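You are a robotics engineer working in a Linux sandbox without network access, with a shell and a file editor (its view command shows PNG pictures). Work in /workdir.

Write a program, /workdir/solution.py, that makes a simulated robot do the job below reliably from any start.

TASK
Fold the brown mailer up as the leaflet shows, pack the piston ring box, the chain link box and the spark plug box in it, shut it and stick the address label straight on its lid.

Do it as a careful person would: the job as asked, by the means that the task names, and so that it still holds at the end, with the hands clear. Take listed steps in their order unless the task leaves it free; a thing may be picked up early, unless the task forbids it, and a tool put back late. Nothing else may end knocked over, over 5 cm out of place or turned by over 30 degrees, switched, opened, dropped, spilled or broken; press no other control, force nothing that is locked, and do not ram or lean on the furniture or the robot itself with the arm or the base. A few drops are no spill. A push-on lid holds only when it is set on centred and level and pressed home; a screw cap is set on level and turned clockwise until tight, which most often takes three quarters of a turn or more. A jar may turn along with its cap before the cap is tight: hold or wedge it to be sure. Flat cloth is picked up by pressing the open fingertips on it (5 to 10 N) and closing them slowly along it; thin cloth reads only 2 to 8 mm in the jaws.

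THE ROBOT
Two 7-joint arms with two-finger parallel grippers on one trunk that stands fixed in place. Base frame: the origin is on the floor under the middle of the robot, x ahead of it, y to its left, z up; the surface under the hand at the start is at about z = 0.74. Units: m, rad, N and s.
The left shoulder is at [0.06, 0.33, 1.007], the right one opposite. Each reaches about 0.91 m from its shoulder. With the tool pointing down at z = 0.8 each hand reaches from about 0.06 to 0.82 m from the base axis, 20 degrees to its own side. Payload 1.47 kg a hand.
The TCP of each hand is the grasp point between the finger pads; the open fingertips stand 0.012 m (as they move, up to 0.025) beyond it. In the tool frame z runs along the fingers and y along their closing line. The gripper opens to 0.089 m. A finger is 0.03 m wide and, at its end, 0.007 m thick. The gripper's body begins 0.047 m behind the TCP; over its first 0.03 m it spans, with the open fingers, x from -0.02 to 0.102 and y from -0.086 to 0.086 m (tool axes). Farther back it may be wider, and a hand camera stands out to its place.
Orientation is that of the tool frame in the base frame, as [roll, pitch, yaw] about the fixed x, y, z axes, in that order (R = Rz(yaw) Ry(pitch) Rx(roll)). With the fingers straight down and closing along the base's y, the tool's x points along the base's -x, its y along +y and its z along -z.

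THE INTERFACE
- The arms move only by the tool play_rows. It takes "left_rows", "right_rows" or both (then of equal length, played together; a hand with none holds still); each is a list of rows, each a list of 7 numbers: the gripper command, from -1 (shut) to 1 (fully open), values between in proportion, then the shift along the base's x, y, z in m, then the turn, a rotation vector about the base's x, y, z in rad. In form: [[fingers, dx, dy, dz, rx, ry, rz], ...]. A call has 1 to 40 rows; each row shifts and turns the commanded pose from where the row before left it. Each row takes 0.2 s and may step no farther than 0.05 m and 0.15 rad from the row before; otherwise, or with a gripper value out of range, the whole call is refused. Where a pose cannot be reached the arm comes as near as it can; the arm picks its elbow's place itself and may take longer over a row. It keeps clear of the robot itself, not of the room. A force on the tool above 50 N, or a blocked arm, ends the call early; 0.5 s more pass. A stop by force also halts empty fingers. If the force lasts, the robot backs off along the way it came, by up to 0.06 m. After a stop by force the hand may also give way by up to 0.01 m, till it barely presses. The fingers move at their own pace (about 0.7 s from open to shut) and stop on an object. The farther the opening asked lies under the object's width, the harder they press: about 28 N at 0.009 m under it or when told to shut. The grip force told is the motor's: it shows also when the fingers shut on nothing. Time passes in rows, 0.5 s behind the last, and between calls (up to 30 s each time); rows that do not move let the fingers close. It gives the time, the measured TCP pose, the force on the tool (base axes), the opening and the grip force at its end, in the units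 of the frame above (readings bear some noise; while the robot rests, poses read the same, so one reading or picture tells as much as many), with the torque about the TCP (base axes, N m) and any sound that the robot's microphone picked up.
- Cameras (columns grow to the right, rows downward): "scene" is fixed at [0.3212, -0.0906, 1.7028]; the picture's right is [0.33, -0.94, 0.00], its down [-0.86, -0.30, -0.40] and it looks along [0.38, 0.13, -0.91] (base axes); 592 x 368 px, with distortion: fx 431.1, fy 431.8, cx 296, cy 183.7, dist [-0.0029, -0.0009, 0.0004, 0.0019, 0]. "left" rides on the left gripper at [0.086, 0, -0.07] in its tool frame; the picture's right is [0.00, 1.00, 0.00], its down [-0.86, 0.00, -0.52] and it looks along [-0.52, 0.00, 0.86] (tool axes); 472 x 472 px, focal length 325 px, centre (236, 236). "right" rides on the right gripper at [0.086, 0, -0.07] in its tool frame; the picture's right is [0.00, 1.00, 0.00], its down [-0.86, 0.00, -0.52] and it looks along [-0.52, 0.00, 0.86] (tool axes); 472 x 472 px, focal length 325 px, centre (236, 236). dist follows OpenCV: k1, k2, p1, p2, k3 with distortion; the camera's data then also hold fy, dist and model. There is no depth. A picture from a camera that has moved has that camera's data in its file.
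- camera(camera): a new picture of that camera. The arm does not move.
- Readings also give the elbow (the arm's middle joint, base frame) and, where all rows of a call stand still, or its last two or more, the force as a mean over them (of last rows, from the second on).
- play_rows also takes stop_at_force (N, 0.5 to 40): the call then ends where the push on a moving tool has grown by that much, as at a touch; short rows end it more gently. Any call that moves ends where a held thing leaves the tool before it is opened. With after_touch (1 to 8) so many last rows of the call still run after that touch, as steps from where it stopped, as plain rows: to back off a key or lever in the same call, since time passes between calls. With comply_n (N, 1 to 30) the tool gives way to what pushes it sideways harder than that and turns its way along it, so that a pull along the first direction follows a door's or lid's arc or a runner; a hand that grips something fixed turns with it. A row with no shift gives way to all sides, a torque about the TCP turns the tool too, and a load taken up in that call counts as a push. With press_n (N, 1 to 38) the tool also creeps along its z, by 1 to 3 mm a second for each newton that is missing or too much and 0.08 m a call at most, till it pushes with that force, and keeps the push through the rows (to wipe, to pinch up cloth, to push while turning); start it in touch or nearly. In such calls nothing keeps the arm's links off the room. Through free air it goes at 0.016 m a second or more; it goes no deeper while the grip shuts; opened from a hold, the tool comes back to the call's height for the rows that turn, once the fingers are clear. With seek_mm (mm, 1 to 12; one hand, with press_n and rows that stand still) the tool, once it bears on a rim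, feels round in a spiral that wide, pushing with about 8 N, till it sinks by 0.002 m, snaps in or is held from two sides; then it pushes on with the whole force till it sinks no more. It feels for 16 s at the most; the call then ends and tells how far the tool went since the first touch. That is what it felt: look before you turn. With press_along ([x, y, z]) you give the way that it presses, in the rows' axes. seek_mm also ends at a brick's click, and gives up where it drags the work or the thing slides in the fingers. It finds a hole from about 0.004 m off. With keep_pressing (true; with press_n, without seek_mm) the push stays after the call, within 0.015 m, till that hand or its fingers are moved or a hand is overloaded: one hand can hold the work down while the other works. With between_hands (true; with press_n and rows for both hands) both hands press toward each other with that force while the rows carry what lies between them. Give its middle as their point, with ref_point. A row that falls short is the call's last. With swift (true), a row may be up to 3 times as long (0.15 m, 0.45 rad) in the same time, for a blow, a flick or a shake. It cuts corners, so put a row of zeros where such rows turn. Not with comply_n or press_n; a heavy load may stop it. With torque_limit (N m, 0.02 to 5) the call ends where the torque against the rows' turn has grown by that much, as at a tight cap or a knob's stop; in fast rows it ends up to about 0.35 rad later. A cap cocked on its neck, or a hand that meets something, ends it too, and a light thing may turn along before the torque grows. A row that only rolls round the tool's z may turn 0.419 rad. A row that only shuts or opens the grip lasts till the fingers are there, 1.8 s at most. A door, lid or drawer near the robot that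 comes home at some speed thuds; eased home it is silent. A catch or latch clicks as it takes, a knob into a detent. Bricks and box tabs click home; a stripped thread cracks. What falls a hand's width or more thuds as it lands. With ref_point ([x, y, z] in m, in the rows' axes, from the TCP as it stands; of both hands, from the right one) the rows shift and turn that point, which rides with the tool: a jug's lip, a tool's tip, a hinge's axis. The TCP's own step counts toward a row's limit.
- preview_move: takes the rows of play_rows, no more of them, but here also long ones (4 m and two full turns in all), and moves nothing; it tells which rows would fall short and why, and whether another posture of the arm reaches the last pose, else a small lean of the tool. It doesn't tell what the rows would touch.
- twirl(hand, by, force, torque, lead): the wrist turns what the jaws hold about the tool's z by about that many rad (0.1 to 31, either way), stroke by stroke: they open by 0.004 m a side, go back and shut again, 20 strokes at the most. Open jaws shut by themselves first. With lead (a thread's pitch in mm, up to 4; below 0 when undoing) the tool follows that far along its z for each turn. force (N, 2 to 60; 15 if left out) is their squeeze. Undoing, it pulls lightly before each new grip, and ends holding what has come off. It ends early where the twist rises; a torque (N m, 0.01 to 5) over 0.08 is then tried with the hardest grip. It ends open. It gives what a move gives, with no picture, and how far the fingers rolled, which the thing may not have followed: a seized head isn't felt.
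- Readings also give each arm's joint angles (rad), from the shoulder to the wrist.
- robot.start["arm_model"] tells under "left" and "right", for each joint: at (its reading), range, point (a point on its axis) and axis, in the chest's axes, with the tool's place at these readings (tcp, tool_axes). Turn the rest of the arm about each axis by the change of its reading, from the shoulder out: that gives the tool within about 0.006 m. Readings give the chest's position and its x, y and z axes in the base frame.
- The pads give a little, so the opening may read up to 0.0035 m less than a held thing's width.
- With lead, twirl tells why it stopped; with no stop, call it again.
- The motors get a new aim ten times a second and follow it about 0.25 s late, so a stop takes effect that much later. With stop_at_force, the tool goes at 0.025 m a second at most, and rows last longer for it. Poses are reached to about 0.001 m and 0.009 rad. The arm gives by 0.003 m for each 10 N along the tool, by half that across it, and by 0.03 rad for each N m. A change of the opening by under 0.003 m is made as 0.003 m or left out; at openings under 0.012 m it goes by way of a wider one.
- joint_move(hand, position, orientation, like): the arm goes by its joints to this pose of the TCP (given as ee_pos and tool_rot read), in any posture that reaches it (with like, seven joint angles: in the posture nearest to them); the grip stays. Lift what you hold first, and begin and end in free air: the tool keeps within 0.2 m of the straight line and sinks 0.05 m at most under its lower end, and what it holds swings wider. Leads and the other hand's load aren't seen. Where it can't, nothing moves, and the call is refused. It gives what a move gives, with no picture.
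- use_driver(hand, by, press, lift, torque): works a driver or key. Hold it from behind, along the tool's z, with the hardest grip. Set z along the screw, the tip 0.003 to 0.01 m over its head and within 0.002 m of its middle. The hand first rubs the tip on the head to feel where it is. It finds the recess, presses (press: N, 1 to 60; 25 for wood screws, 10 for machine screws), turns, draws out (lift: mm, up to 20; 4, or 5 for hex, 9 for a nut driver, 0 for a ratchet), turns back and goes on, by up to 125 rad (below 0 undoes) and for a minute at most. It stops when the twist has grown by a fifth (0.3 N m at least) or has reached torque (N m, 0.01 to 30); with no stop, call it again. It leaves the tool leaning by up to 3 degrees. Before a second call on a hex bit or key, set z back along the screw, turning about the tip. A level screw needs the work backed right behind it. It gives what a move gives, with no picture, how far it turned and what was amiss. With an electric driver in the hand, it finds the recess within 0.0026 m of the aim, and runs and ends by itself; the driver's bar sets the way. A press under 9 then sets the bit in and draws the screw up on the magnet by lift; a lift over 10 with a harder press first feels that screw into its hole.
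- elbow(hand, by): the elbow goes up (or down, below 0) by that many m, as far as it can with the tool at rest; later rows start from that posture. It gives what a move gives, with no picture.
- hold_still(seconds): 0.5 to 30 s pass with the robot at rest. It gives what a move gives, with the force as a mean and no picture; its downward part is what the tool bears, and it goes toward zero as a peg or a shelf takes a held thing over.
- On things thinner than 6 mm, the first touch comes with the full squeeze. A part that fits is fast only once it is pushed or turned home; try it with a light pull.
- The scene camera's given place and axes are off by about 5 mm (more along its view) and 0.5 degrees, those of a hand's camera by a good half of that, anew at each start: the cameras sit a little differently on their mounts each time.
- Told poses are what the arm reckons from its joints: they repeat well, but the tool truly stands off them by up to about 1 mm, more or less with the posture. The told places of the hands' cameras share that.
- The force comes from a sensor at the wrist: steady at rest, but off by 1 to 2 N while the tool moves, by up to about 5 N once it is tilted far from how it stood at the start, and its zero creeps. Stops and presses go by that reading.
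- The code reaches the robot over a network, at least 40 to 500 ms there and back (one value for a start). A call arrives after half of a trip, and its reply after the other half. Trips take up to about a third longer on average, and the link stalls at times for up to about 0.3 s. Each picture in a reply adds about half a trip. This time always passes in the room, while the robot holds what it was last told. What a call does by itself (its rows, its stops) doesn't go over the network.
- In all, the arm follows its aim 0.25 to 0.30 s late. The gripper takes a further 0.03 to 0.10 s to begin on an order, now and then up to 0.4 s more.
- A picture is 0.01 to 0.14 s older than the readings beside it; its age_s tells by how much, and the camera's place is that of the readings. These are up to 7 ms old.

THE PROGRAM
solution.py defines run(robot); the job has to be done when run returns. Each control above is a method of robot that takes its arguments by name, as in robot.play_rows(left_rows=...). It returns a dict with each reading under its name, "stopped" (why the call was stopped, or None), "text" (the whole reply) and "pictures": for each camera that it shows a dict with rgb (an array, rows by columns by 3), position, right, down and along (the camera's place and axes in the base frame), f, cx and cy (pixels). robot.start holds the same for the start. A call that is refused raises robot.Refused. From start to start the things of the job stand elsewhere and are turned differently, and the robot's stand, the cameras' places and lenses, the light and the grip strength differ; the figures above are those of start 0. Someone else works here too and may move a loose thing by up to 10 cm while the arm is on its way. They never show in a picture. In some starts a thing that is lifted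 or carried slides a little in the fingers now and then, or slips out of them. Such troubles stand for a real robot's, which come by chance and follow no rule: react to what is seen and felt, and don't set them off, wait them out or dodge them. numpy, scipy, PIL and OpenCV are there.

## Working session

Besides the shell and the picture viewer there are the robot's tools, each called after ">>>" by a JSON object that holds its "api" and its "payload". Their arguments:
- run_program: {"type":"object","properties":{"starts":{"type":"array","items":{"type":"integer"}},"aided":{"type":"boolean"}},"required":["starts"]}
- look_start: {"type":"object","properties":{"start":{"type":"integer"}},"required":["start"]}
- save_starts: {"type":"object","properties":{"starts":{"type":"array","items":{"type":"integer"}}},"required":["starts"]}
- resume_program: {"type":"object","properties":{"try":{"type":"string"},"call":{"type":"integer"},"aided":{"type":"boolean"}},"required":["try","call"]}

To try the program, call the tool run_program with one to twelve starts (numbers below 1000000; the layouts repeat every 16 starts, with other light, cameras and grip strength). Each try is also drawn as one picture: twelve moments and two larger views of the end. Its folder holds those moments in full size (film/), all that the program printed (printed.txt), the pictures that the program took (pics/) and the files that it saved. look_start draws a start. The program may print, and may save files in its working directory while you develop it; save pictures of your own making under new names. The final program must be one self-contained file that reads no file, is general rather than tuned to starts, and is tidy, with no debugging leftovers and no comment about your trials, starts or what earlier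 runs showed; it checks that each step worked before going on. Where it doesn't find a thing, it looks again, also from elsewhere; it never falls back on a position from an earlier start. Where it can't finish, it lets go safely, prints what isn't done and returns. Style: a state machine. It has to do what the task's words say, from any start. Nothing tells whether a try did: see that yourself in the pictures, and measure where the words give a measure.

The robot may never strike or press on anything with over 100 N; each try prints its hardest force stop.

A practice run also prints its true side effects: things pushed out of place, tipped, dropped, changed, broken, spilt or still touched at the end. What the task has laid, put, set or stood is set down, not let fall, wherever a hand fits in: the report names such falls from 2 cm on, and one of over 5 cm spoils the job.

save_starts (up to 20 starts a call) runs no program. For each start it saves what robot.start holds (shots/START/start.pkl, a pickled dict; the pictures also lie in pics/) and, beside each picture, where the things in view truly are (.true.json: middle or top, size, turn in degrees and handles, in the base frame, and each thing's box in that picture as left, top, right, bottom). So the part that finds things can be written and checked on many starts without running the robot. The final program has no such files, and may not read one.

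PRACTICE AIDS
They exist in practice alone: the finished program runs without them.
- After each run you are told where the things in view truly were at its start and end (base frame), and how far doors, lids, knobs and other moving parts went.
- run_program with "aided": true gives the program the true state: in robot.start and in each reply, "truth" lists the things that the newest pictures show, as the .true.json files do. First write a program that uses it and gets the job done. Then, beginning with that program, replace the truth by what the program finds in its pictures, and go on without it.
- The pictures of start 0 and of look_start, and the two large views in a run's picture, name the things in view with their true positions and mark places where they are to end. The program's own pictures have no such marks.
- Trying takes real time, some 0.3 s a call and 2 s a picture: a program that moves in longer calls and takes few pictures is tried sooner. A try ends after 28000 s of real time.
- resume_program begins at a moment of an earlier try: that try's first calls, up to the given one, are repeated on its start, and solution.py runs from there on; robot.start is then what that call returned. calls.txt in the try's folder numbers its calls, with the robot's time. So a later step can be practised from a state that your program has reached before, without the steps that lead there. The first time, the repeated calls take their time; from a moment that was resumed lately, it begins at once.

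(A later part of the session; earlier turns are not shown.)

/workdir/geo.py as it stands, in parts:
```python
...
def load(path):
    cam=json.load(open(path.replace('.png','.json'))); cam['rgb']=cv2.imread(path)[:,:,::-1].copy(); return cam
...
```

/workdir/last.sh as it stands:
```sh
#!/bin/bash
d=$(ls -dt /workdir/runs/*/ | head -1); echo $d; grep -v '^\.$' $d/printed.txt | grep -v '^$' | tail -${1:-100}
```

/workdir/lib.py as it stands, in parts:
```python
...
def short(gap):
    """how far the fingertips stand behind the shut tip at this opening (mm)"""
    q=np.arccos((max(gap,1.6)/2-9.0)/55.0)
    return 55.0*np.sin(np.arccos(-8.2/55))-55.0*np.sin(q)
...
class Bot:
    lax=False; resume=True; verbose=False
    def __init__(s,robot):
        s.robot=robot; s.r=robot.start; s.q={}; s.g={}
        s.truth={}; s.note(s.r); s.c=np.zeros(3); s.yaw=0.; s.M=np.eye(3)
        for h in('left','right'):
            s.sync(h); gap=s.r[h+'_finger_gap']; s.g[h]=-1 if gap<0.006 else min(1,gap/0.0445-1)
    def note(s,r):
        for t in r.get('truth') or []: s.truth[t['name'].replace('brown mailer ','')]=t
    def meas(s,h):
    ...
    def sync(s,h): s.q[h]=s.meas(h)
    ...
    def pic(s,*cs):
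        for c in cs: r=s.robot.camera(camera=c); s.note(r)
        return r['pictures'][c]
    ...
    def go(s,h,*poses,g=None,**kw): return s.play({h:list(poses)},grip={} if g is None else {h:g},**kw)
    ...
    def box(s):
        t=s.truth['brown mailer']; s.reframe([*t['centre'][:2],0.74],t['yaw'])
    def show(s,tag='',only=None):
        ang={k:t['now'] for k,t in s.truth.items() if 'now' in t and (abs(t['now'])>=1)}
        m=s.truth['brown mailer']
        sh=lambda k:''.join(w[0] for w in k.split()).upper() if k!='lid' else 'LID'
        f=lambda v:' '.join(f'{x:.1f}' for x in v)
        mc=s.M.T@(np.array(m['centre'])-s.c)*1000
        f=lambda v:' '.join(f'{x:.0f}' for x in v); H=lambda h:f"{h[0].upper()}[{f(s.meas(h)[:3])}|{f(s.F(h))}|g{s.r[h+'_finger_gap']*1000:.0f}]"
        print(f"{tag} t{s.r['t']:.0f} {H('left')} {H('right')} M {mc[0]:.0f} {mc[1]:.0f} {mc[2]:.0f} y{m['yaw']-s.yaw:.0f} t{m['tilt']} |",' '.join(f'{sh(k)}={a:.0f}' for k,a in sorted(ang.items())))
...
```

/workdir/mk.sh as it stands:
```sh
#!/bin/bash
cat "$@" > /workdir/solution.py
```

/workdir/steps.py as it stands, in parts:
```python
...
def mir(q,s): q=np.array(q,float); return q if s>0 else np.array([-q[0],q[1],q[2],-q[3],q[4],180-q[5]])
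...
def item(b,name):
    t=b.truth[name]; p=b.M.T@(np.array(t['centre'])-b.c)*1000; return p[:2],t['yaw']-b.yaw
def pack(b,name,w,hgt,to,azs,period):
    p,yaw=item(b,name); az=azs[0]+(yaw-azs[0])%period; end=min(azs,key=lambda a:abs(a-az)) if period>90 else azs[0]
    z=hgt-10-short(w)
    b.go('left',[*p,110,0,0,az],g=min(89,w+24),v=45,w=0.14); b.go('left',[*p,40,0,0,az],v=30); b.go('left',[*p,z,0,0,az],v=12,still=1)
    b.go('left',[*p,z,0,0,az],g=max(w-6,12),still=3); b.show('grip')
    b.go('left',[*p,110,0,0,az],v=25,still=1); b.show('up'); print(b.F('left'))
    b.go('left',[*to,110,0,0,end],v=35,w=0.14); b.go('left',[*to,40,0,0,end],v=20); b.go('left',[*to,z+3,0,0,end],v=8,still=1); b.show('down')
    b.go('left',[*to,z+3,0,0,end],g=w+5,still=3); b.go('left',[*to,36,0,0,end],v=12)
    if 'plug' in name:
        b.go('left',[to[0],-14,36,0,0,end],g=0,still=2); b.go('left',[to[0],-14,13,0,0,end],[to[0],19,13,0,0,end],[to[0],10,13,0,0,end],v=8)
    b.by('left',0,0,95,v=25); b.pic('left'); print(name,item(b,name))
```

View /workdir/runs/059_start13/film.png

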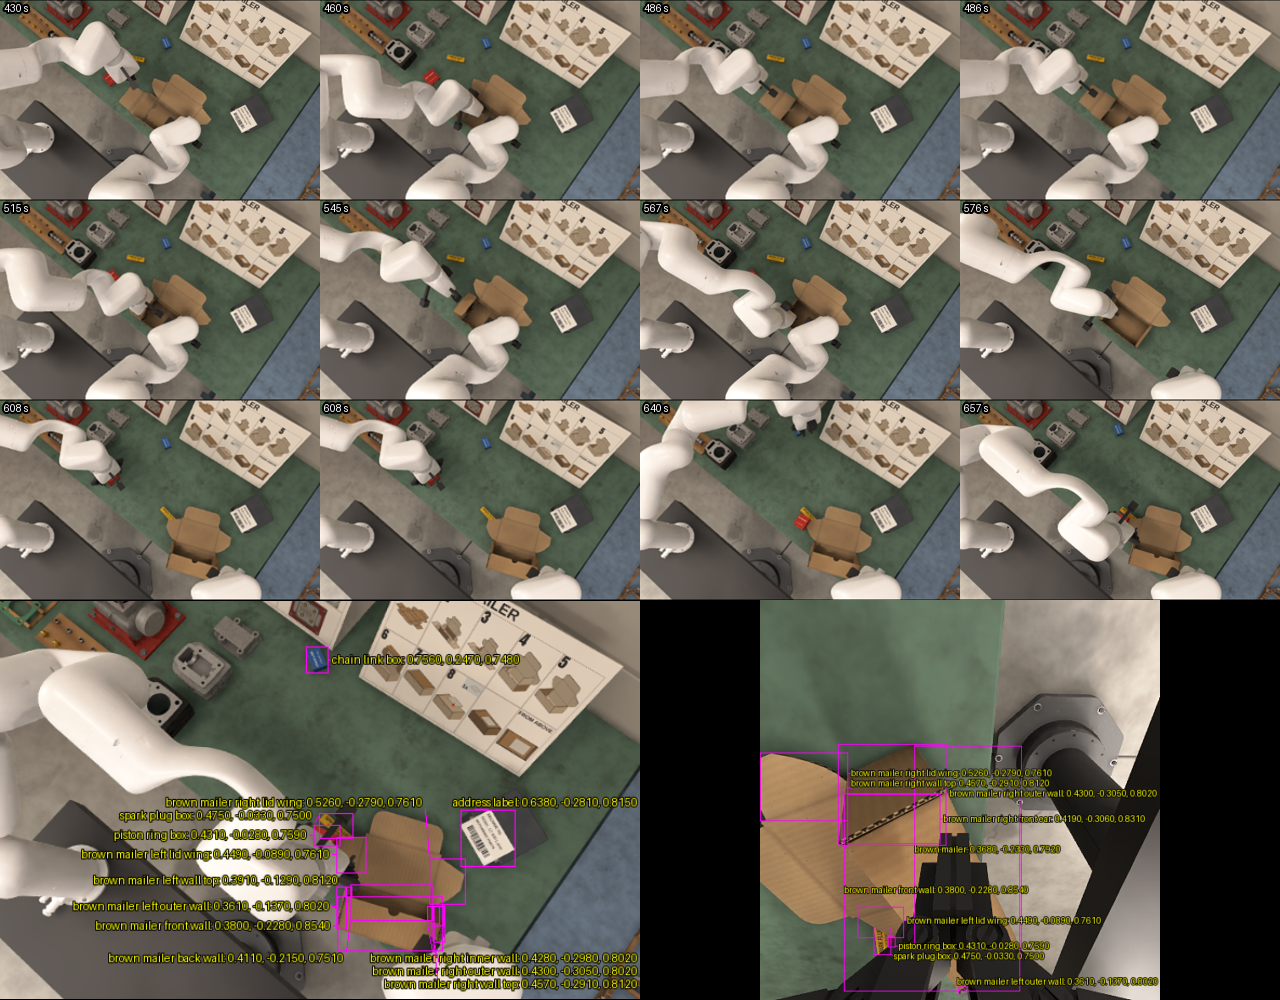

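```bash
cd /workdir && ./last.sh 40; ls runs/059_start13/pics runs/059_start13/film; tail -32 runs/059_start13/calls.txt | cut -c1-150
```

```text
/workdir/runs/059_start13/
free t576 L[-94 7 97|-0 -0 -1|g22] R[259 -62 147|0 0 0|g0] M 0 0 1 y0 t0 | BW=89 FW=89 LBE=90 LFE=90 LIW=99 LOW=90 LWT=80 LID=-31 RIW=95 ROW=90 RWT=84
grip t585 L[-284 149 10|-0 0 0|g20] R[260 -62 147|-0 0 0|g0] M 0 0 1 y0 t0 | BW=89 FW=89 LBE=90 LFE=90 LIW=99 LOW=90 LWT=80 LID=-31 RIW=95 ROW=90 RWT=84
up t587 L[-284 149 111|-0 0 -1|g20] R[259 -62 147|0 0 0|g0] M 0 0 1 y0 t0 | BW=89 FW=89 LBE=90 LFE=90 LIW=99 LOW=90 LWT=80 LID=-31 RIW=95 ROW=90 RWT=84
[-0.0947  0.3017 -0.6   ]
down t593 L[-20 8 14|-0 0 -0|g20] R[260 -62 147|-0 0 0|g0] M 170 -88 41 y21 t47 | BW=89 FW=89 LBE=90 LFE=90 LIW=99 LOW=90 LWT=80 LID=-35 RIW=95 ROW=90 RWT=84
spark plug box (array([-17.369 ,  36.3087]), -8.0)
grip t610 L[-315 15 4|0 0 0|g55] R[259 -61 147|-0 0 0|g0] M 179 -80 48 y21 t62 | BW=90 FW=89 LBE=90 LFE=90 LIW=99 LLW=1 LOW=90 LWT=80 LID=-34 RIW=95 ROW=90 RWT=84
up t612 L[-315 15 111|0 0 -1|g55] R[259 -61 147|0 0 0|g0] M 179 -80 48 y21 t62 | BW=90 FW=89 LBE=90 LFE=90 LIW=99 LLW=1 LOW=90 LWT=80 LID=-34 RIW=95 ROW=90 RWT=84
[ 0.1017  0.0982 -0.6   ]
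down t619 L[-13 -4 18|-4 -3 19|g56] R[259 -62 147|0 0 0|g0] M 182 -73 52 y22 t71 | BW=90 FW=89 LBE=90 LFE=90 LIW=99 LLW=-6 LOW=90 LWT=80 LID=-14 RIW=95 ROW=90 RWT=84
piston ring box (array([-18.0671,  -3.6852]), 3.0)
grip t638 L[-224 293 7|0 0 -0|g26] R[259 -61 147|0 0 -0|g0] M 182 -77 50 y22 t67 | BW=90 FW=89 LBE=90 LFE=90 LIW=99 LOW=90 LWT=80 LID=-26 RIW=95 ROW=90 RWT=84
up t640 L[-223 293 111|0 0 -0|g26] R[259 -61 147|0 0 -0|g0] M 182 -77 50 y22 t67 | BW=90 FW=89 LBE=90 LFE=90 LIW=99 LOW=90 LWT=80 LID=-26 RIW=95 ROW=90 RWT=84
[ 0.0035  0.2    -0.5   ]
down t646 L[42 2 19|-1 2 14|g27] R[259 -62 147|0 0 0|g0] M 182 -70 54 y22 t79 | BW=90 FW=89 LBE=90 LFE=90 LIW=99 LOW=90 LWT=80 LID=-5 RIW=95 ROW=90 RWT=84
chain link box (array([-293.3871,  324.1697]), 149.0)
end t657 L[0 -10 150|0 -0 -1|g89] R[259 -61 147|1 0 0|g0] M 180 -72 52 y21 t72 | BW=90 FW=89 LBE=90 LFE=90 LIW=99 LOW=90 LWT=80 LID=-18 RIW=95 ROW=90 RWT=84
runs/059_start13/film:
00_430s.png
01_460s.png
02_486s.png
03_486s.png
04_515s.png
05_545s.png
06_567s.png
07_576s.png
08_608s.png
09_608s.png
10_640s.png
11_657s.png

runs/059_start13/pics:
312_scene.json
312_scene.png
317_scene.json
317_scene.png
331_left.json
331_left.png
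344_left.json
344_left.png
357_left.json
357_left.png
359_left.json
359_left.png
262 595.0 s play_rows
263 596.1 s play_rows
264 597.6 s play_rows
265 600.4 s play_rows
266 602.0 s play_rows
267 602.2 s camera
268 604.5 s play_rows
269 605.9 s play_rows
270 607.6 s play_rows
271 609.6 s play_rows
272 611.6 s play_rows
273 615.1 s play_rows
274 617.0 s play_rows
275 619.0 s play_rows
276 622.9 s play_rows
277 624.2 s play_rows
278 625.8 s play_rows
279 626.0 s camera
280 632.9 s play_rows
281 634.3 s play_rows
282 635.9 s play_rows
283 637.8 s play_rows
284 639.8 s play_rows
285 643.0 s play_rows
286 644.7 s play_rows
287 646.5 s play_rows
288 649.5 s play_rows
289 650.9 s play_rows
290 652.4 s play_rows
291 652.6 s camera
292 656.7 s play_rows
293 656.9 s camera
```

View /workdir/start0/pics/000_scene.png

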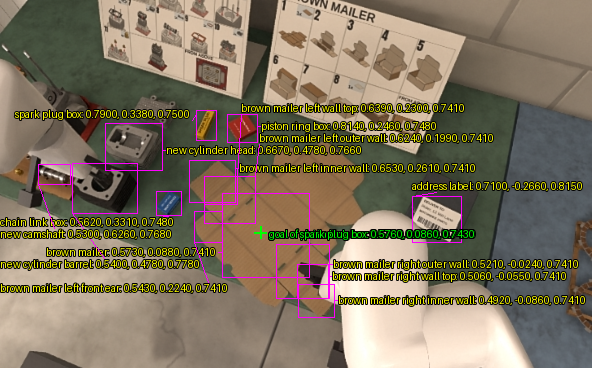

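```bash
cd /workdir
python3 - <<'E'
s=open('steps.py').read()
s=s[:s.index('def pack(')]
s+='''def pack(b,name,w,hgt,to,turn,period):
    for i in range(3):
        p,yaw=item(b,name); az=-90+(yaw+turn+90)%period
        b.go('left',[*p,70,0,0,az],g=min(89,w+24),v=45,w=0.14); b.pic('left')
        if np.linalg.norm(item(b,name)[0]-p)<1.5: break
    z=hgt-8-short(w)
    b.go('left',[*p,30,0,0,az],v=30); b.go('left',[*p,z,0,0,az],v=12,still=1)
    b.go('left',[*p,z,0,0,az],g=w-6,still=3); b.show('grip')
    b.go('left',[*p,95,0,0,az],v=25); b.go('left',[min(p[0],-230),-10,95,0,0,-90],[to[0],-10,95,0,0,-90],[*to,70,0,0,-90],v=35,w=0.14); b.go('left',[*to,25,0,0,-90],v=20); b.go('left',[*to,z+3,0,0,-90],v=6,still=1); b.show('down')
    b.go('left',[*to,z+3,0,0,-90],g=w+5,still=3); b.go('left',[*to,36,0,0,-90],v=12)
    b.go('left',[*to,70,0,0,-90],[to[0],-10,95,0,0,-90],v=25); b.pic('left'); print(name,item(b,name)); b.go('left',[-230,-10,95,0,0,-90],v=45)
'''
open('steps.py','w').write(s)
E
cat > e.py <<'E'
def run(robot):
    b=Bot(robot); b.box()
    b.go('left',[-88,10,40,0,-28,-90],g=22,v=5); b.go('left',[-88,0,110,0,-10,-90],v=20,still=1); b.sync('left')
    b.go('right',[37,-4,20,8,0,0],v=5); b.go('right',[37,-4,120,8,0,0],[260,-60,160,0,0,0],v=30,still=1); b.sync('right'); b.go('left',[-230,-10,110,0,0,-90]); b.pic('scene'); b.box(); b.show('free')
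    pack(b,'piston ring box',56,16,(-24,20),0,90)
    pack(b,'chain link box',32,16,(36,22),0,180)
    pack(b,'spark plug box',78,20,(0,-25),90,180)
    b.go('left',[0,-10,150,0,0,-90],g=89,w=0.14,still=1); b.pic('left'); b.show('end')
E
./mk.sh lib.py steps.py e.py
```

```text
(no output)
```

>>> {"api": "resume_program", "payload": {"try": "058_start13", "call": 248, "aided": true}}

```text
start 13: the program ran to its end; ended at 652 s after 50 calls; force stops 0; side effects: none; picture: runs/060_start13/film.png
truly, at the start (base frame, m): brown mailer middle [0.459, -0.053, 0.741], turned -94.0 degrees; piston ring box middle [0.447, 0.264, 0.748], turned -10.0 degrees; brown mailer inside top [0.463, -0.053, 0.743], turned -94.0 degrees; chain link box middle [0.726, 0.177, 0.748], turned 61.0 degrees; spark plug box middle [0.581, 0.235, 0.75], turned -64.0 degrees; address label middle [0.638, -0.281, 0.815], turned -114.0 degrees; brown mailer right outer wall middle [0.45, -0.175, 0.741], turned to -0.0 degrees (shut 90.0, open 0.0); brown mailer right wall top middle [0.447, -0.21, 0.741], turned to 0.0 degrees (shut 90.0, open 0.0); brown mailer right front ear middle [0.367, -0.158, 0.741], turned to -0.0 degrees (shut 90.0, open 0.0); brown mailer right inner wall middle [0.445, -0.244, 0.741], turned to 0.0 degrees (shut 90.0, open 0.0); brown mailer right back ear middle [0.535, -0.17, 0.741], turned to 0.0 degrees (shut 90.0, open 0.0); brown mailer front wall middle [0.374, -0.047, 0.741], turned to 0.0 degrees (shut 90.0, open 0.0); brown mailer left inner wall middle [0.473, 0.138, 0.741], turned to 0.0 degrees (shut 90.0, open 0.0); new cylinder barrel middle [0.44, 0.428, 0.778], turned -90.0 degrees; brown mailer back wall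 middle [0.544, -0.059, 0.741], turned to -0.0 degrees (shut 90.0, open 0.0); brown mailer left wall top middle [0.47, 0.104, 0.741], turned to 0.0 degrees (shut 90.0, open 0.0)
truly, at the end (base frame, m): brown mailer middle [0.437, -0.052, 0.741], turned -89.0 degrees; piston ring box middle [0.457, -0.028, 0.751], turned -89.0 degrees; brown mailer inside top [0.441, -0.052, 0.743], turned -89.0 degrees; chain link box middle [0.459, -0.088, 0.751], turned 1.0 degrees; spark plug box middle [0.412, -0.053, 0.753], turned -89.0 degrees; address label middle [0.638, -0.281, 0.815], turned -114.0 degrees; brown mailer lid middle [0.52, -0.05, 0.849], turned to -31.3 degrees (shut 90.0, open 0.0); brown mailer tuck flap middle [0.562, -0.049, 0.917], turned to 0.7 degrees (shut 90.0, open 0.0); brown mailer left wall top middle [0.435, 0.036, 0.805], turned to 80.8 degrees (shut 90.0, open 0.0); brown mailer right wall top middle [0.439, -0.139, 0.805], turned to 84.1 degrees (shut 90.0, open 0.0); brown mailer front wall middle [0.383, -0.053, 0.773], turned to 89.2 degrees (shut 90.0, open 0.0); brown mailer right lid wing middle [0.522, -0.153, 0.849], turned to 0.8 degrees (shut 90.0, open 0.0); brown mailer left lid wing middle [0.517, 0.053, 0.849], turned to 0.3 degrees (shut 90.0, open 0.0); brown mailer back wall middle [0.491, -0.051, 0.773], turned to 89.3 degrees (shut 90.0, open 0.0); brown mailer left inner wall middle [0.435, 0.032, 0.775], turned to 98.5 degrees (shut 90.0, open 0.0); brown mailer right inner wall middle [0.439, -0.136, 0.774], turned to 95.2 degrees (shut 90.0, open 0.0)
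truly, parts that move: brown mailer right outer wall turns from 90 (shut) to 0 (open) degrees: -0 at the start, -0 to 89.6 on the way, 89.6 at the end; brown mailer right wall top turns from 90 (shut) to 0 (open) degrees: 0 at the start, 0 to 84.1 on the way, 84.1 at the end; brown mailer right front ear turns from 90 (shut) to 0 (open) degrees: -0 at the start, -0 to 89.5 on the way, 89.5 at the end; brown mailer right inner wall turns from 90 (shut) to 0 (open) degrees: 0 at the start, 0 to 95.2 on the way, 95.2 at the end; brown mailer right back ear turns from 90 (shut) to 0 (open) degrees: 0 at the start, 0 to 0 on the way, 0 at the end; brown mailer front wall turns from 90 (shut) to 0 (open) degrees: 0 at the start, 0 to 89.2 on the way, 89.2 at the end; brown mailer left inner wall turns from 90 (shut) to 0 (open) degrees: 0 at the start, 0 to 98.5 on the way, 98.5 at the end; brown mailer back wall turns from 90 (shut) to 0 (open) degrees: -0 at the start, -0 to 89.3 on the way, 89.3 at the end
free t578 L[-229 -5 110|-0 -0 -0|g22] R[259 -62 147|-0 -0 0|g0] M 0 0 1 y0 t0 | BW=89 FW=89 LFE=90 LIW=98 LOW=90 LWT=81 LID=-31 RIW=95 ROW=90 RWT=84
grip t586 L[-316 15 5|-0 0 0|g55] R[259 -62 147|0 0 0|g0] M 0 0 1 y0 t0 | BW=89 FW=89 LFE=90 LIW=98 LOW=90 LWT=81 LID=-31 RIW=95 ROW=90 RWT=84
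down t596 L[-24 20 8|0 0 0|g55] R[259 -62 147|-0 0 0|g0] M 0 0 1 y0 t0 | BW=89 FW=89 LFE=90 LIW=98 LOW=90 LWT=81 LID=-31 RIW=95 ROW=90 RWT=84
piston ring box (array([-23.6473,  20.4158]), 0.0)
grip t610 L[-224 293 8|-0 0 -0|g32] R[259 -62 147|0 0 0|g0] M 0 0 1 y0 t0 | BW=89 FW=89 LFE=90 LIW=98 LOW=90 LWT=81 LID=-31 RIW=95 ROW=90 RWT=84
down t619 L[37 21 11|0 0 0|g32] R[259 -62 147|0 0 0|g0] M 0 0 1 y0 t0 | BW=89 FW=89 LFE=90 LIW=98 LOW=90 LWT=81 LID=-31 RIW=95 ROW=90 RWT=84
chain link box (array([36.3785, 21.3684]), 90.0)
grip t633 L[-285 149 4|0 0 0|g78] R[260 -61 147|0 0 0|g0] M 0 0 1 y0 t0 | BW=89 FW=89 LFE=90 LIW=98 LOW=90 LWT=81 LID=-31 RFE=90 RIW=95 ROW=90 RWT=84
down t642 L[0 -25 7|-0 0 -0|g78] R[260 -61 147|0 -0 0|g0] M 0 0 1 y0 t0 | BW=89 FW=89 LFE=90 LIW=98 LOW=90 LWT=81 LID=-31 RFE=90 RIW=95 ROW=90 RWT=84
spark plug box (array([  0.5635, -25.0136]), 0.0)
end t651 L[0 -10 150|0 0 -0|g89] R[260 -61 147|0 0 -0|g0] M 0 0 1 y0 t0 | BW=89 FW=89 LFE=90 LIW=98 LOW=90 LWT=81 LID=-31 RFE=90 RIW=95 ROW=90 RWT=84
```

View /workdir/runs/060_start13/film.png

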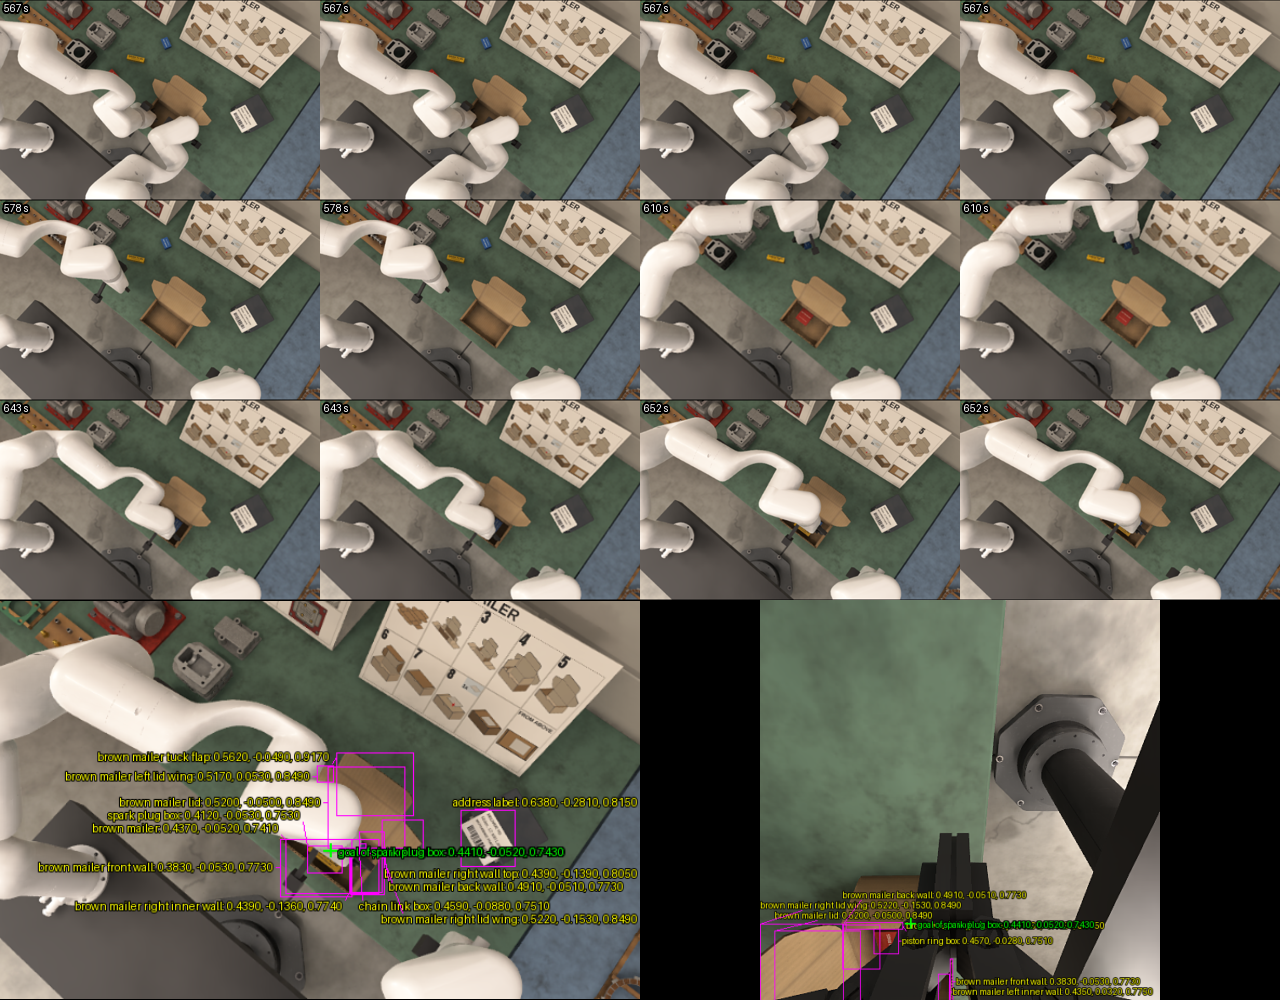

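```bash
cd /workdir && tail -2 runs/060_start13/calls.txt; ls runs/060_start13/pics | grep png; cat clr.py
```

```text
297 651.3 s play_rows
298 651.5 s camera
313_scene.png
319_scene.png
321_left.png
332_left.png
335_left.png
347_left.png
350_left.png
362_left.png
365_left.png
import numpy as np, cv2
from lib import axes, short, rx, ry, rz
P={'base':[(-89.5,-54),(89.5,-54),(89.5,54),(-89.5,54)],
 'fw':[(-87.5,-54),(87.5,-54),(87.5,-115),(-87.5,-115)],'bw':[(-87.5,54),(87.5,54),(87.5,117.2),(-87.5,117.2)],
 'lid':[(-79.5,117.2),(79.5,117.2),(79.5,221.6),(-79.5,221.6)],'tuck':[(-74.5,221.6),(74.5,221.6),(74.5,260),(69,272),(56,277),(-56,277),(-69,272),(-74.5,260)],
 'fe':[(87.5,-56.5),(132.5,-56.5),(136,-60),(136,-98),(111.5,-112),(87.5,-113)],'be':[(87.5,57),(132.5,57),(136,60.5),(136,98),(111.5,112),(87.5,114)],
 'wg':[(79.5,120),(90,122),(105,131),(120,146),(132.5,164),(132.5,195),(79.5,214.5)],
 'ow':[(91,-55.5),(154,-55.5),(154,55.5),(91,55.5)],'wt':[(154,-51.5),(160.7,-51.5),(160.7,51.5),(154,51.5)],'iw':[(160.7,-51.5),(222,-48.5),(222,48.5),(160.7,51.5)]}
H={'fw':('base','x',-54,-1),'bw':('base','x',54,1),'lid':('bw','x',117.2,1),'tuck':('lid','x',221.6,1),'fe':('fw','y',87.5,-1),'be':('bw','y',87.5,-1),'wg':('lid','y',79.5,-1),'ow':('base','y',91,-1),'wt':('ow','y',154,-1),'iw':('wt','y',160.7,-1)}
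def panels(A):
    out={}
    for s,pre in((1,'r'),(-1,'l')):
        T={'base':(np.eye(3),np.array([0,0,1.5]))}
        for k,(par,ax,at,sg) in H.items():
            a=A.get(pre+k,A.get(k,0))*sg; R=rx(a) if ax=='x' else ry(a); c=np.array([0,at,0.]) if ax=='x' else np.array([at,0,0.])
            R0,t0=T[par]; T[k]=(R0@R,R0@(c-R@c)+t0)
        for k,(R,t) in T.items():
            M=np.diag([s,1,1]); side=k in('fe','be','wg','ow','wt','iw')
            if side or s==1: out[(pre if side else '')+k]=(M@R,M@t,np.array(P[k],np.float32))
    return out
def boxpts(x,y,h,step=4):
    g=[np.linspace(a,b,max(2,int(abs(b-a)/step)+2)) for a,b in(x,y,h)]
    G=np.stack(np.meshgrid(*g,indexing='ij'),-1); m=np.ones(G.shape[:3],bool); m[1:-1,1:-1,1:-1]=False; return G[m]
def gripper(gap=0):
    g=gap/2; s=short(gap); tip=[];rest=[]
    for sg in(1,-1):
        tip+=[boxpts((-15,15),(sg*g,sg*(g+4.8)),(s,s+2),2),boxpts((-15,15),(sg*g,sg*(g+7)),(s+2,s+12),3),boxpts((-15,15),(sg*g,sg*(g+13)),(s+12,s+36))]
        rest+=[boxpts((-15,15),(sg*(g+4),sg*(g+21)),(s+36,s+50)),boxpts((-15,15),(sg*(g+8),sg*(g+33)),(s+50,s+67)),boxpts((-20,20),(0,sg*(50+0.8*g)),(74+s*0.5,105))]
    rest+=[boxpts((-40,40),(-50,50),(102,175),6),boxpts((-55,-30),(-25,25),(110,165),6),boxpts((62,108),(-23,23),(76,125)),boxpts((30,70),(-15,15),(105,135),6),boxpts((-45,45),(-45,45),(175,300),10)]
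    f=lambda L:np.vstack(L)*[1,1,-1]
    return f(tip),f(rest)
def world(q,gap=0): return [G@axes(q).T+q[:3] for G in gripper(gap)]
def dist(pts,pan):
    R,t,poly=pan; L=(pts-t)@R; a=poly; b=np.roll(poly,-1,0); d=b-a
    u=np.clip(((L[:,None,:2]-a)*d).sum(-1)/(d*d).sum(-1),0,1); e=np.linalg.norm(L[:,None,:2]-a-u[...,None]*d,axis=-1).min(1)
    c=d[:,0]*(L[:,None,1]-a[:,1])-d[:,1]*(L[:,None,0]-a[:,0]); ins=(c>=0).all(1)|(c<=0).all(1)
    return (np.hypot(np.where(ins,0,e),np.maximum(np.abs(L[:,2])-1.5,0))).min()
def check(q,A,gap=0,other=None,lim=10,tag=''):
    q=np.array(q,float); tip,rest=world(q,gap); pn=panels(A); o=[]
    for k,p in pn.items():
        a,b=dist(tip,p),dist(rest,p)
        if a<lim: o.append(f'tip-{k} {a:.0f}')
        if b<lim: o.append(f'BODY-{k} {b:.0f}')
    if rest[:,2].min()<lim: o.append(f'BODY-table {rest[:,2].min():.0f}')
    if tip[:,2].min()<2: o.append(f'tip-table {tip[:,2].min():.0f}')
    if other is not None:
        from scipy.spatial import cKDTree
        d=cKDTree(np.vstack(world(np.array(other[0],float),other[1]))).query(np.vstack([tip,rest]))[0].min()
        if d<20: o.append(f'HAND {d:.0f}')
    print(tag,np.round(q).astype(int).tolist(),'; '.join(o))
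def touch(q,A,key,lo,hi,gap=0,name=None):
    """smallest angle of hinge key from hi downward at which the panel meets the finger"""
    tip,rest=world(np.array(q,float),gap); pts=np.vstack([tip,rest])
    for a in np.arange(hi,lo,-1.):
        if dist(pts,panels({**A,key:a})[name or key])<0.6: return a
```

```bash
cd /workdir && cat >> steps.py <<'E'
def pinch(b,s):
    h='right' if s>0 else 'left'; M=lambda *L:[mir(q,s) for q in L]
    b.go(h,*M([70,-54,110,40,0,0]),g=24,w=0.14); b.go(h,*M([30,-54,46,40,0,0]),v=15,still=1); b.go(h,*M([30,-54,46,40,0,0]),g=0,still=4)
def unpinch(b,s):
    h='right' if s>0 else 'left'; M=lambda *L:[mir(q,s) for q in L]
    b.go(h,*M([30,-54,46,40,0,0]),g=20,still=3); b.go(h,*M([70,-54,110,40,0,0]),v=20)
E
python3 - <<'E'
s=open('/workdir/lib.py').read()
s=s.replace("""        ang={k:t['now'] for k,t in s.truth.items() if 'now' in t and (abs(t['now'])>=1)}""","""        ang={k:t['now'] for k,t in s.truth.items() if 'now' in t and (abs(t['now'])>=1) and (s.only is None or any(o in k for o in s.only))}""").replace("lax=False;","only=None; lax=False;")
open('/workdir/lib.py','w').write(s)
E
cat > e.py <<'E'
def run(robot):
    b=Bot(robot); b.only=('lid','tuck'); b.pic('scene'); b.box()
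    b.go('left',[-80,-54,150,-20,0,-90],g=24); b.go('left',[-80,-54,130,-30,0,180],w=0.14)
    pinch(b,-1); b.pic('scene'); b.show('pinch')
    b.go('right',[200,0,250,0,0,0],[200,100,250,0,0,270],[20,165,240,0,0,270],[20,165,188,0,0,270],w=0.14)
    for y,z in((140,190),(100,198),(75,204),(55,205),(35,200),(20,190),(10,175),(5,160),(5,140),(5,120)):
        b.go('right',[20,y+15,z,0,0,270],v=10,still=1); b.show(y)
E
./mk.sh lib.py steps.py e.py; python3 -c "
import pickle;d=pickle.load(open('shots/13/start.pkl','rb'))
for h in('left','right'): print([j['range'] for j in d['arm_model'][h]['joints']] if 'joints' in d['arm_model'][h] else d['arm_model'][h].keys())"; cat kin.py
```

```text
dict_keys(['at', 'range', 'point', 'axis', 'slides', 'tcp', 'tool_axes'])
dict_keys(['at', 'range', 'point', 'axis', 'slides', 'tcp', 'tool_axes'])
import numpy as np, pickle
from scipy.spatial.transform import Rotation as Rot
MODEL=pickle.load(open('/workdir/shots/13/start.pkl','rb'))['arm_model']; CH=np.array([0,0,1.007])
def fk(h,j,m=MODEL):
    m=m[h]; R=np.eye(3); t=np.zeros(3); P=[];A=[]
    for p,a,d in zip(np.array(m['point']),np.array(m['axis']),np.array(j)-m['at']):
        P.append(R@p+t); A.append(R@a); r=Rot.from_rotvec(a/np.linalg.norm(a)*d).as_matrix(); t=t+R@(p-r@p); R=R@r
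    return R@m['tcp']+t+CH,R@np.array(m['tool_axes']).T,np.array(P)+CH,np.array(A)
def jac(h,j,m=MODEL):
    p,R,P,A=fk(h,j,m); return np.vstack([np.cross(A,p-P).T,A.T])
from scipy.optimize import least_squares
def ik(h,p,R,j0,sw=None):
    rg=np.array(MODEL[h]['range']); sh=np.array(MODEL[h]['point'][0])+CH
    def res(j):
        q,Q,P,A=fk(h,j); r=np.r_[(q-p)*5,Rot.from_matrix(Q@R.T).as_rotvec()]
        return np.r_[r,0.5*(swivel(P)-sw)] if sw is not None else r
    o=least_squares(res,np.clip(j0,rg[:,0]-2,rg[:,1]+2),method='trf',max_nfev=40); return o.x,np.linalg.norm(o.fun)
def swivel(P):
    u=P[5]-P[0]; u/=np.linalg.norm(u); e=P[3]-P[0]; up=np.array([0,0,1.]); up-=up@u*u; up/=np.linalg.norm(up); return np.arctan2(e@np.cross(up,u),e@up)
def scan(h,q,c=(0.46,-0.05),sws=(-60,-40,-20,0,20,40,60)):
    from lib import axes,rz
    M=rz(-90); R=M@axes(q); p=np.r_[c,0.74]+M@np.array(q[:3])/1000-R[:,2]*0.0245; sg=1 if h=='left' else -1
    a=-sg*np.arctan2(p[1]-0.33*sg,p[0]-0.06); j0=np.array([a,0.3,0,1.8,0,1.0,a+sg*np.radians(q[5]-90)]); j0,_=ik(h,p,R,j0,0.); out=[]
    for s in sws:
        j,e=ik(h,p,R,j0,np.radians(s)); out.append(f'{s}:'+('  x  ' if e>0.01 else f'{j[6]:.2f}'+('' if abs(j[4])<2.5 and j[3]<3.1 and j[5]>-1.6 else '!')))
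    print(h,q,' '.join(out),'| J',np.round(j0,2))
```

>>> {"api": "resume_program", "payload": {"try": "060_start13", "call": 298, "aided": true}}

```text
start 13: the program ran to its end; ended at 696 s after 19 calls; force stops 0; side effects: parcel front is still touched; parcel lid is still touched; parcel left dust is still touched; picture: runs/061_start13/film.png
truly, at the start (base frame, m): brown mailer middle [0.459, -0.053, 0.741], turned -94.0 degrees; piston ring box middle [0.447, 0.264, 0.748], turned -10.0 degrees; brown mailer inside top [0.463, -0.053, 0.743], turned -94.0 degrees; chain link box middle [0.726, 0.177, 0.748], turned 61.0 degrees; spark plug box middle [0.581, 0.235, 0.75], turned -64.0 degrees; address label middle [0.638, -0.281, 0.815], turned -114.0 degrees; brown mailer right outer wall middle [0.45, -0.175, 0.741], turned to -0.0 degrees (shut 90.0, open 0.0); brown mailer right wall top middle [0.447, -0.21, 0.741], turned to 0.0 degrees (shut 90.0, open 0.0); brown mailer right front ear middle [0.367, -0.158, 0.741], turned to -0.0 degrees (shut 90.0, open 0.0); brown mailer right inner wall middle [0.445, -0.244, 0.741], turned to 0.0 degrees (shut 90.0, open 0.0); brown mailer right back ear middle [0.535, -0.17, 0.741], turned to 0.0 degrees (shut 90.0, open 0.0); brown mailer front wall middle [0.374, -0.047, 0.741], turned to 0.0 degrees (shut 90.0, open 0.0); brown mailer left inner wall middle [0.473, 0.138, 0.741], turned to 0.0 degrees (shut 90.0, open 0.0); new cylinder barrel middle [0.44, 0.428, 0.778], turned -90.0 degrees; brown mailer back wall middle [0.544, -0.059, 0.741], turned to -0.0 degrees (shut 90.0, open 0.0); brown mailer left wall top middle [0.47, 0.104, 0.741], turned to 0.0 degrees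 (shut 90.0, open 0.0)
truly, at the end (base frame, m): brown mailer middle [0.436, -0.053, 0.742], turned -90.0 degrees; piston ring box middle [0.457, -0.029, 0.751], turned -90.0 degrees; brown mailer inside top [0.44, -0.052, 0.743], turned -90.0 degrees; chain link box middle [0.458, -0.089, 0.751], turned 0.0 degrees; spark plug box middle [0.411, -0.053, 0.753], turned -90.0 degrees; address label middle [0.638, -0.281, 0.815], turned -114.0 degrees; brown mailer lid middle [0.457, -0.052, 0.846], turned to 36.5 degrees (shut 90.0, open 0.0); brown mailer front wall middle [0.382, -0.053, 0.773], turned to 89.8 degrees (shut 90.0, open 0.0); brown mailer tuck flap middle [0.408, -0.053, 0.91], turned to -1.0 degrees (shut 90.0, open 0.0); brown mailer left front ear middle [0.405, 0.035, 0.772], turned to 89.5 degrees (shut 90.0, open 0.0); brown mailer left wall top middle [0.435, 0.035, 0.805], turned to 80.4 degrees (shut 90.0, open 0.0); brown mailer left inner wall middle [0.436, 0.031, 0.775], turned to 98.8 degrees (shut 90.0, open 0.0); brown mailer left outer wall middle [0.435, 0.038, 0.773], turned to 89.6 degrees (shut 90.0, open 0.0); brown mailer right lid wing middle [0.457, -0.155, 0.846], turned to 0.7 degrees (shut 90.0, open 0.0); brown mailer left lid wing middle [0.457, 0.05, 0.847], turned to -3.3 degrees (shut 90.0, open 0.0); brown mailer right wall top middle [0.437, -0.14, 0.805], turned to 83.8 degrees (shut 90.0, open 0.0)
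truly, parts that move: brown mailer right outer wall turns from 90 (shut) to 0 (open) degrees: -0 at the start, -0 to 89.6 on the way, 89.6 at the end; brown mailer right wall top turns from 90 (shut) to 0 (open) degrees: 0 at the start, 0 to 84.1 on the way, 83.8 at the end; brown mailer right front ear turns from 90 (shut) to 0 (open) degrees: -0 at the start, -0 to 89.5 on the way, 89.5 at the end; brown mailer right inner wall turns from 90 (shut) to 0 (open) degrees: 0 at the start, 0 to 95.3 on the way, 95.3 at the end; brown mailer right back ear turns from 90 (shut) to 0 (open) degrees: 0 at the start, 0 to 0 on the way, 0 at the end; brown mailer front wall turns from 90 (shut) to 0 (open) degrees: 0 at the start, 0 to 90.3 on the way, 89.8 at the end; brown mailer left inner wall turns from 90 (shut) to 0 (open) degrees: 0 at the start, 0 to 98.8 on the way, 98.8 at the end; brown mailer back wall turns from 90 (shut) to 0 (open) degrees: -0 at the start, -0 to 91.2 on the way, 91.2 at the end
pinch t667 L[-30 -54 46|-1 -1 -0|g3] R[260 -61 147|0 0 0|g0] M 0 1 2 y0 t0 | LID=-31
140 t682 L[-30 -54 46|-1 -1 -1|g3] R[20 155 191|-0 0 0|g0] M 0 0 2 y0 t0 | LID=-31
100 t684 L[-30 -54 46|-0 -1 -1|g3] R[21 115 199|0 1 0|g0] M 0 0 2 y0 t0 | LID=-17
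75 t685 L[-30 -54 46|-0 -1 -1|g3] R[21 90 205|-0 1 0|g0] M 0 0 2 y0 t0 | LID=-9 TF=1
55 t687 L[-30 -54 46|-0 -1 -1|g3] R[21 70 205|0 1 0|g0] M 0 0 2 y0 t0 | LID=-2 TF=1
35 t688 L[-30 -54 46|-0 -1 -0|g3] R[21 51 201|0 1 0|g0] M 0 0 2 y0 t0 | LID=6 TF=1
20 t690 L[-30 -54 46|-0 -1 -1|g3] R[21 35 190|0 1 0|g0] M 0 0 2 y0 t0 | LID=14 TF=1
10 t691 L[-30 -54 46|-0 -1 -1|g3] R[20 25 176|-0 1 0|g0] M 0 0 2 y0 t0 | LID=20 TF=1
5 t692 L[-30 -54 46|-1 -1 -1|g3] R[21 20 160|0 1 0|g0] M 0 0 2 y0 t0 | LID=26 TF=1
5 t694 L[-30 -55 46|-1 -2 -0|g3] R[20 20 141|0 1 1|g0] M -0 -1 2 y0 t0 | LID=31 TF=1
5 t695 L[-30 -55 46|-1 -4 0|g3] R[20 22 125|1 4 7|g0] M -0 -1 1 y-1 t0 | LLW=-3 LID=36 TF=-1
```

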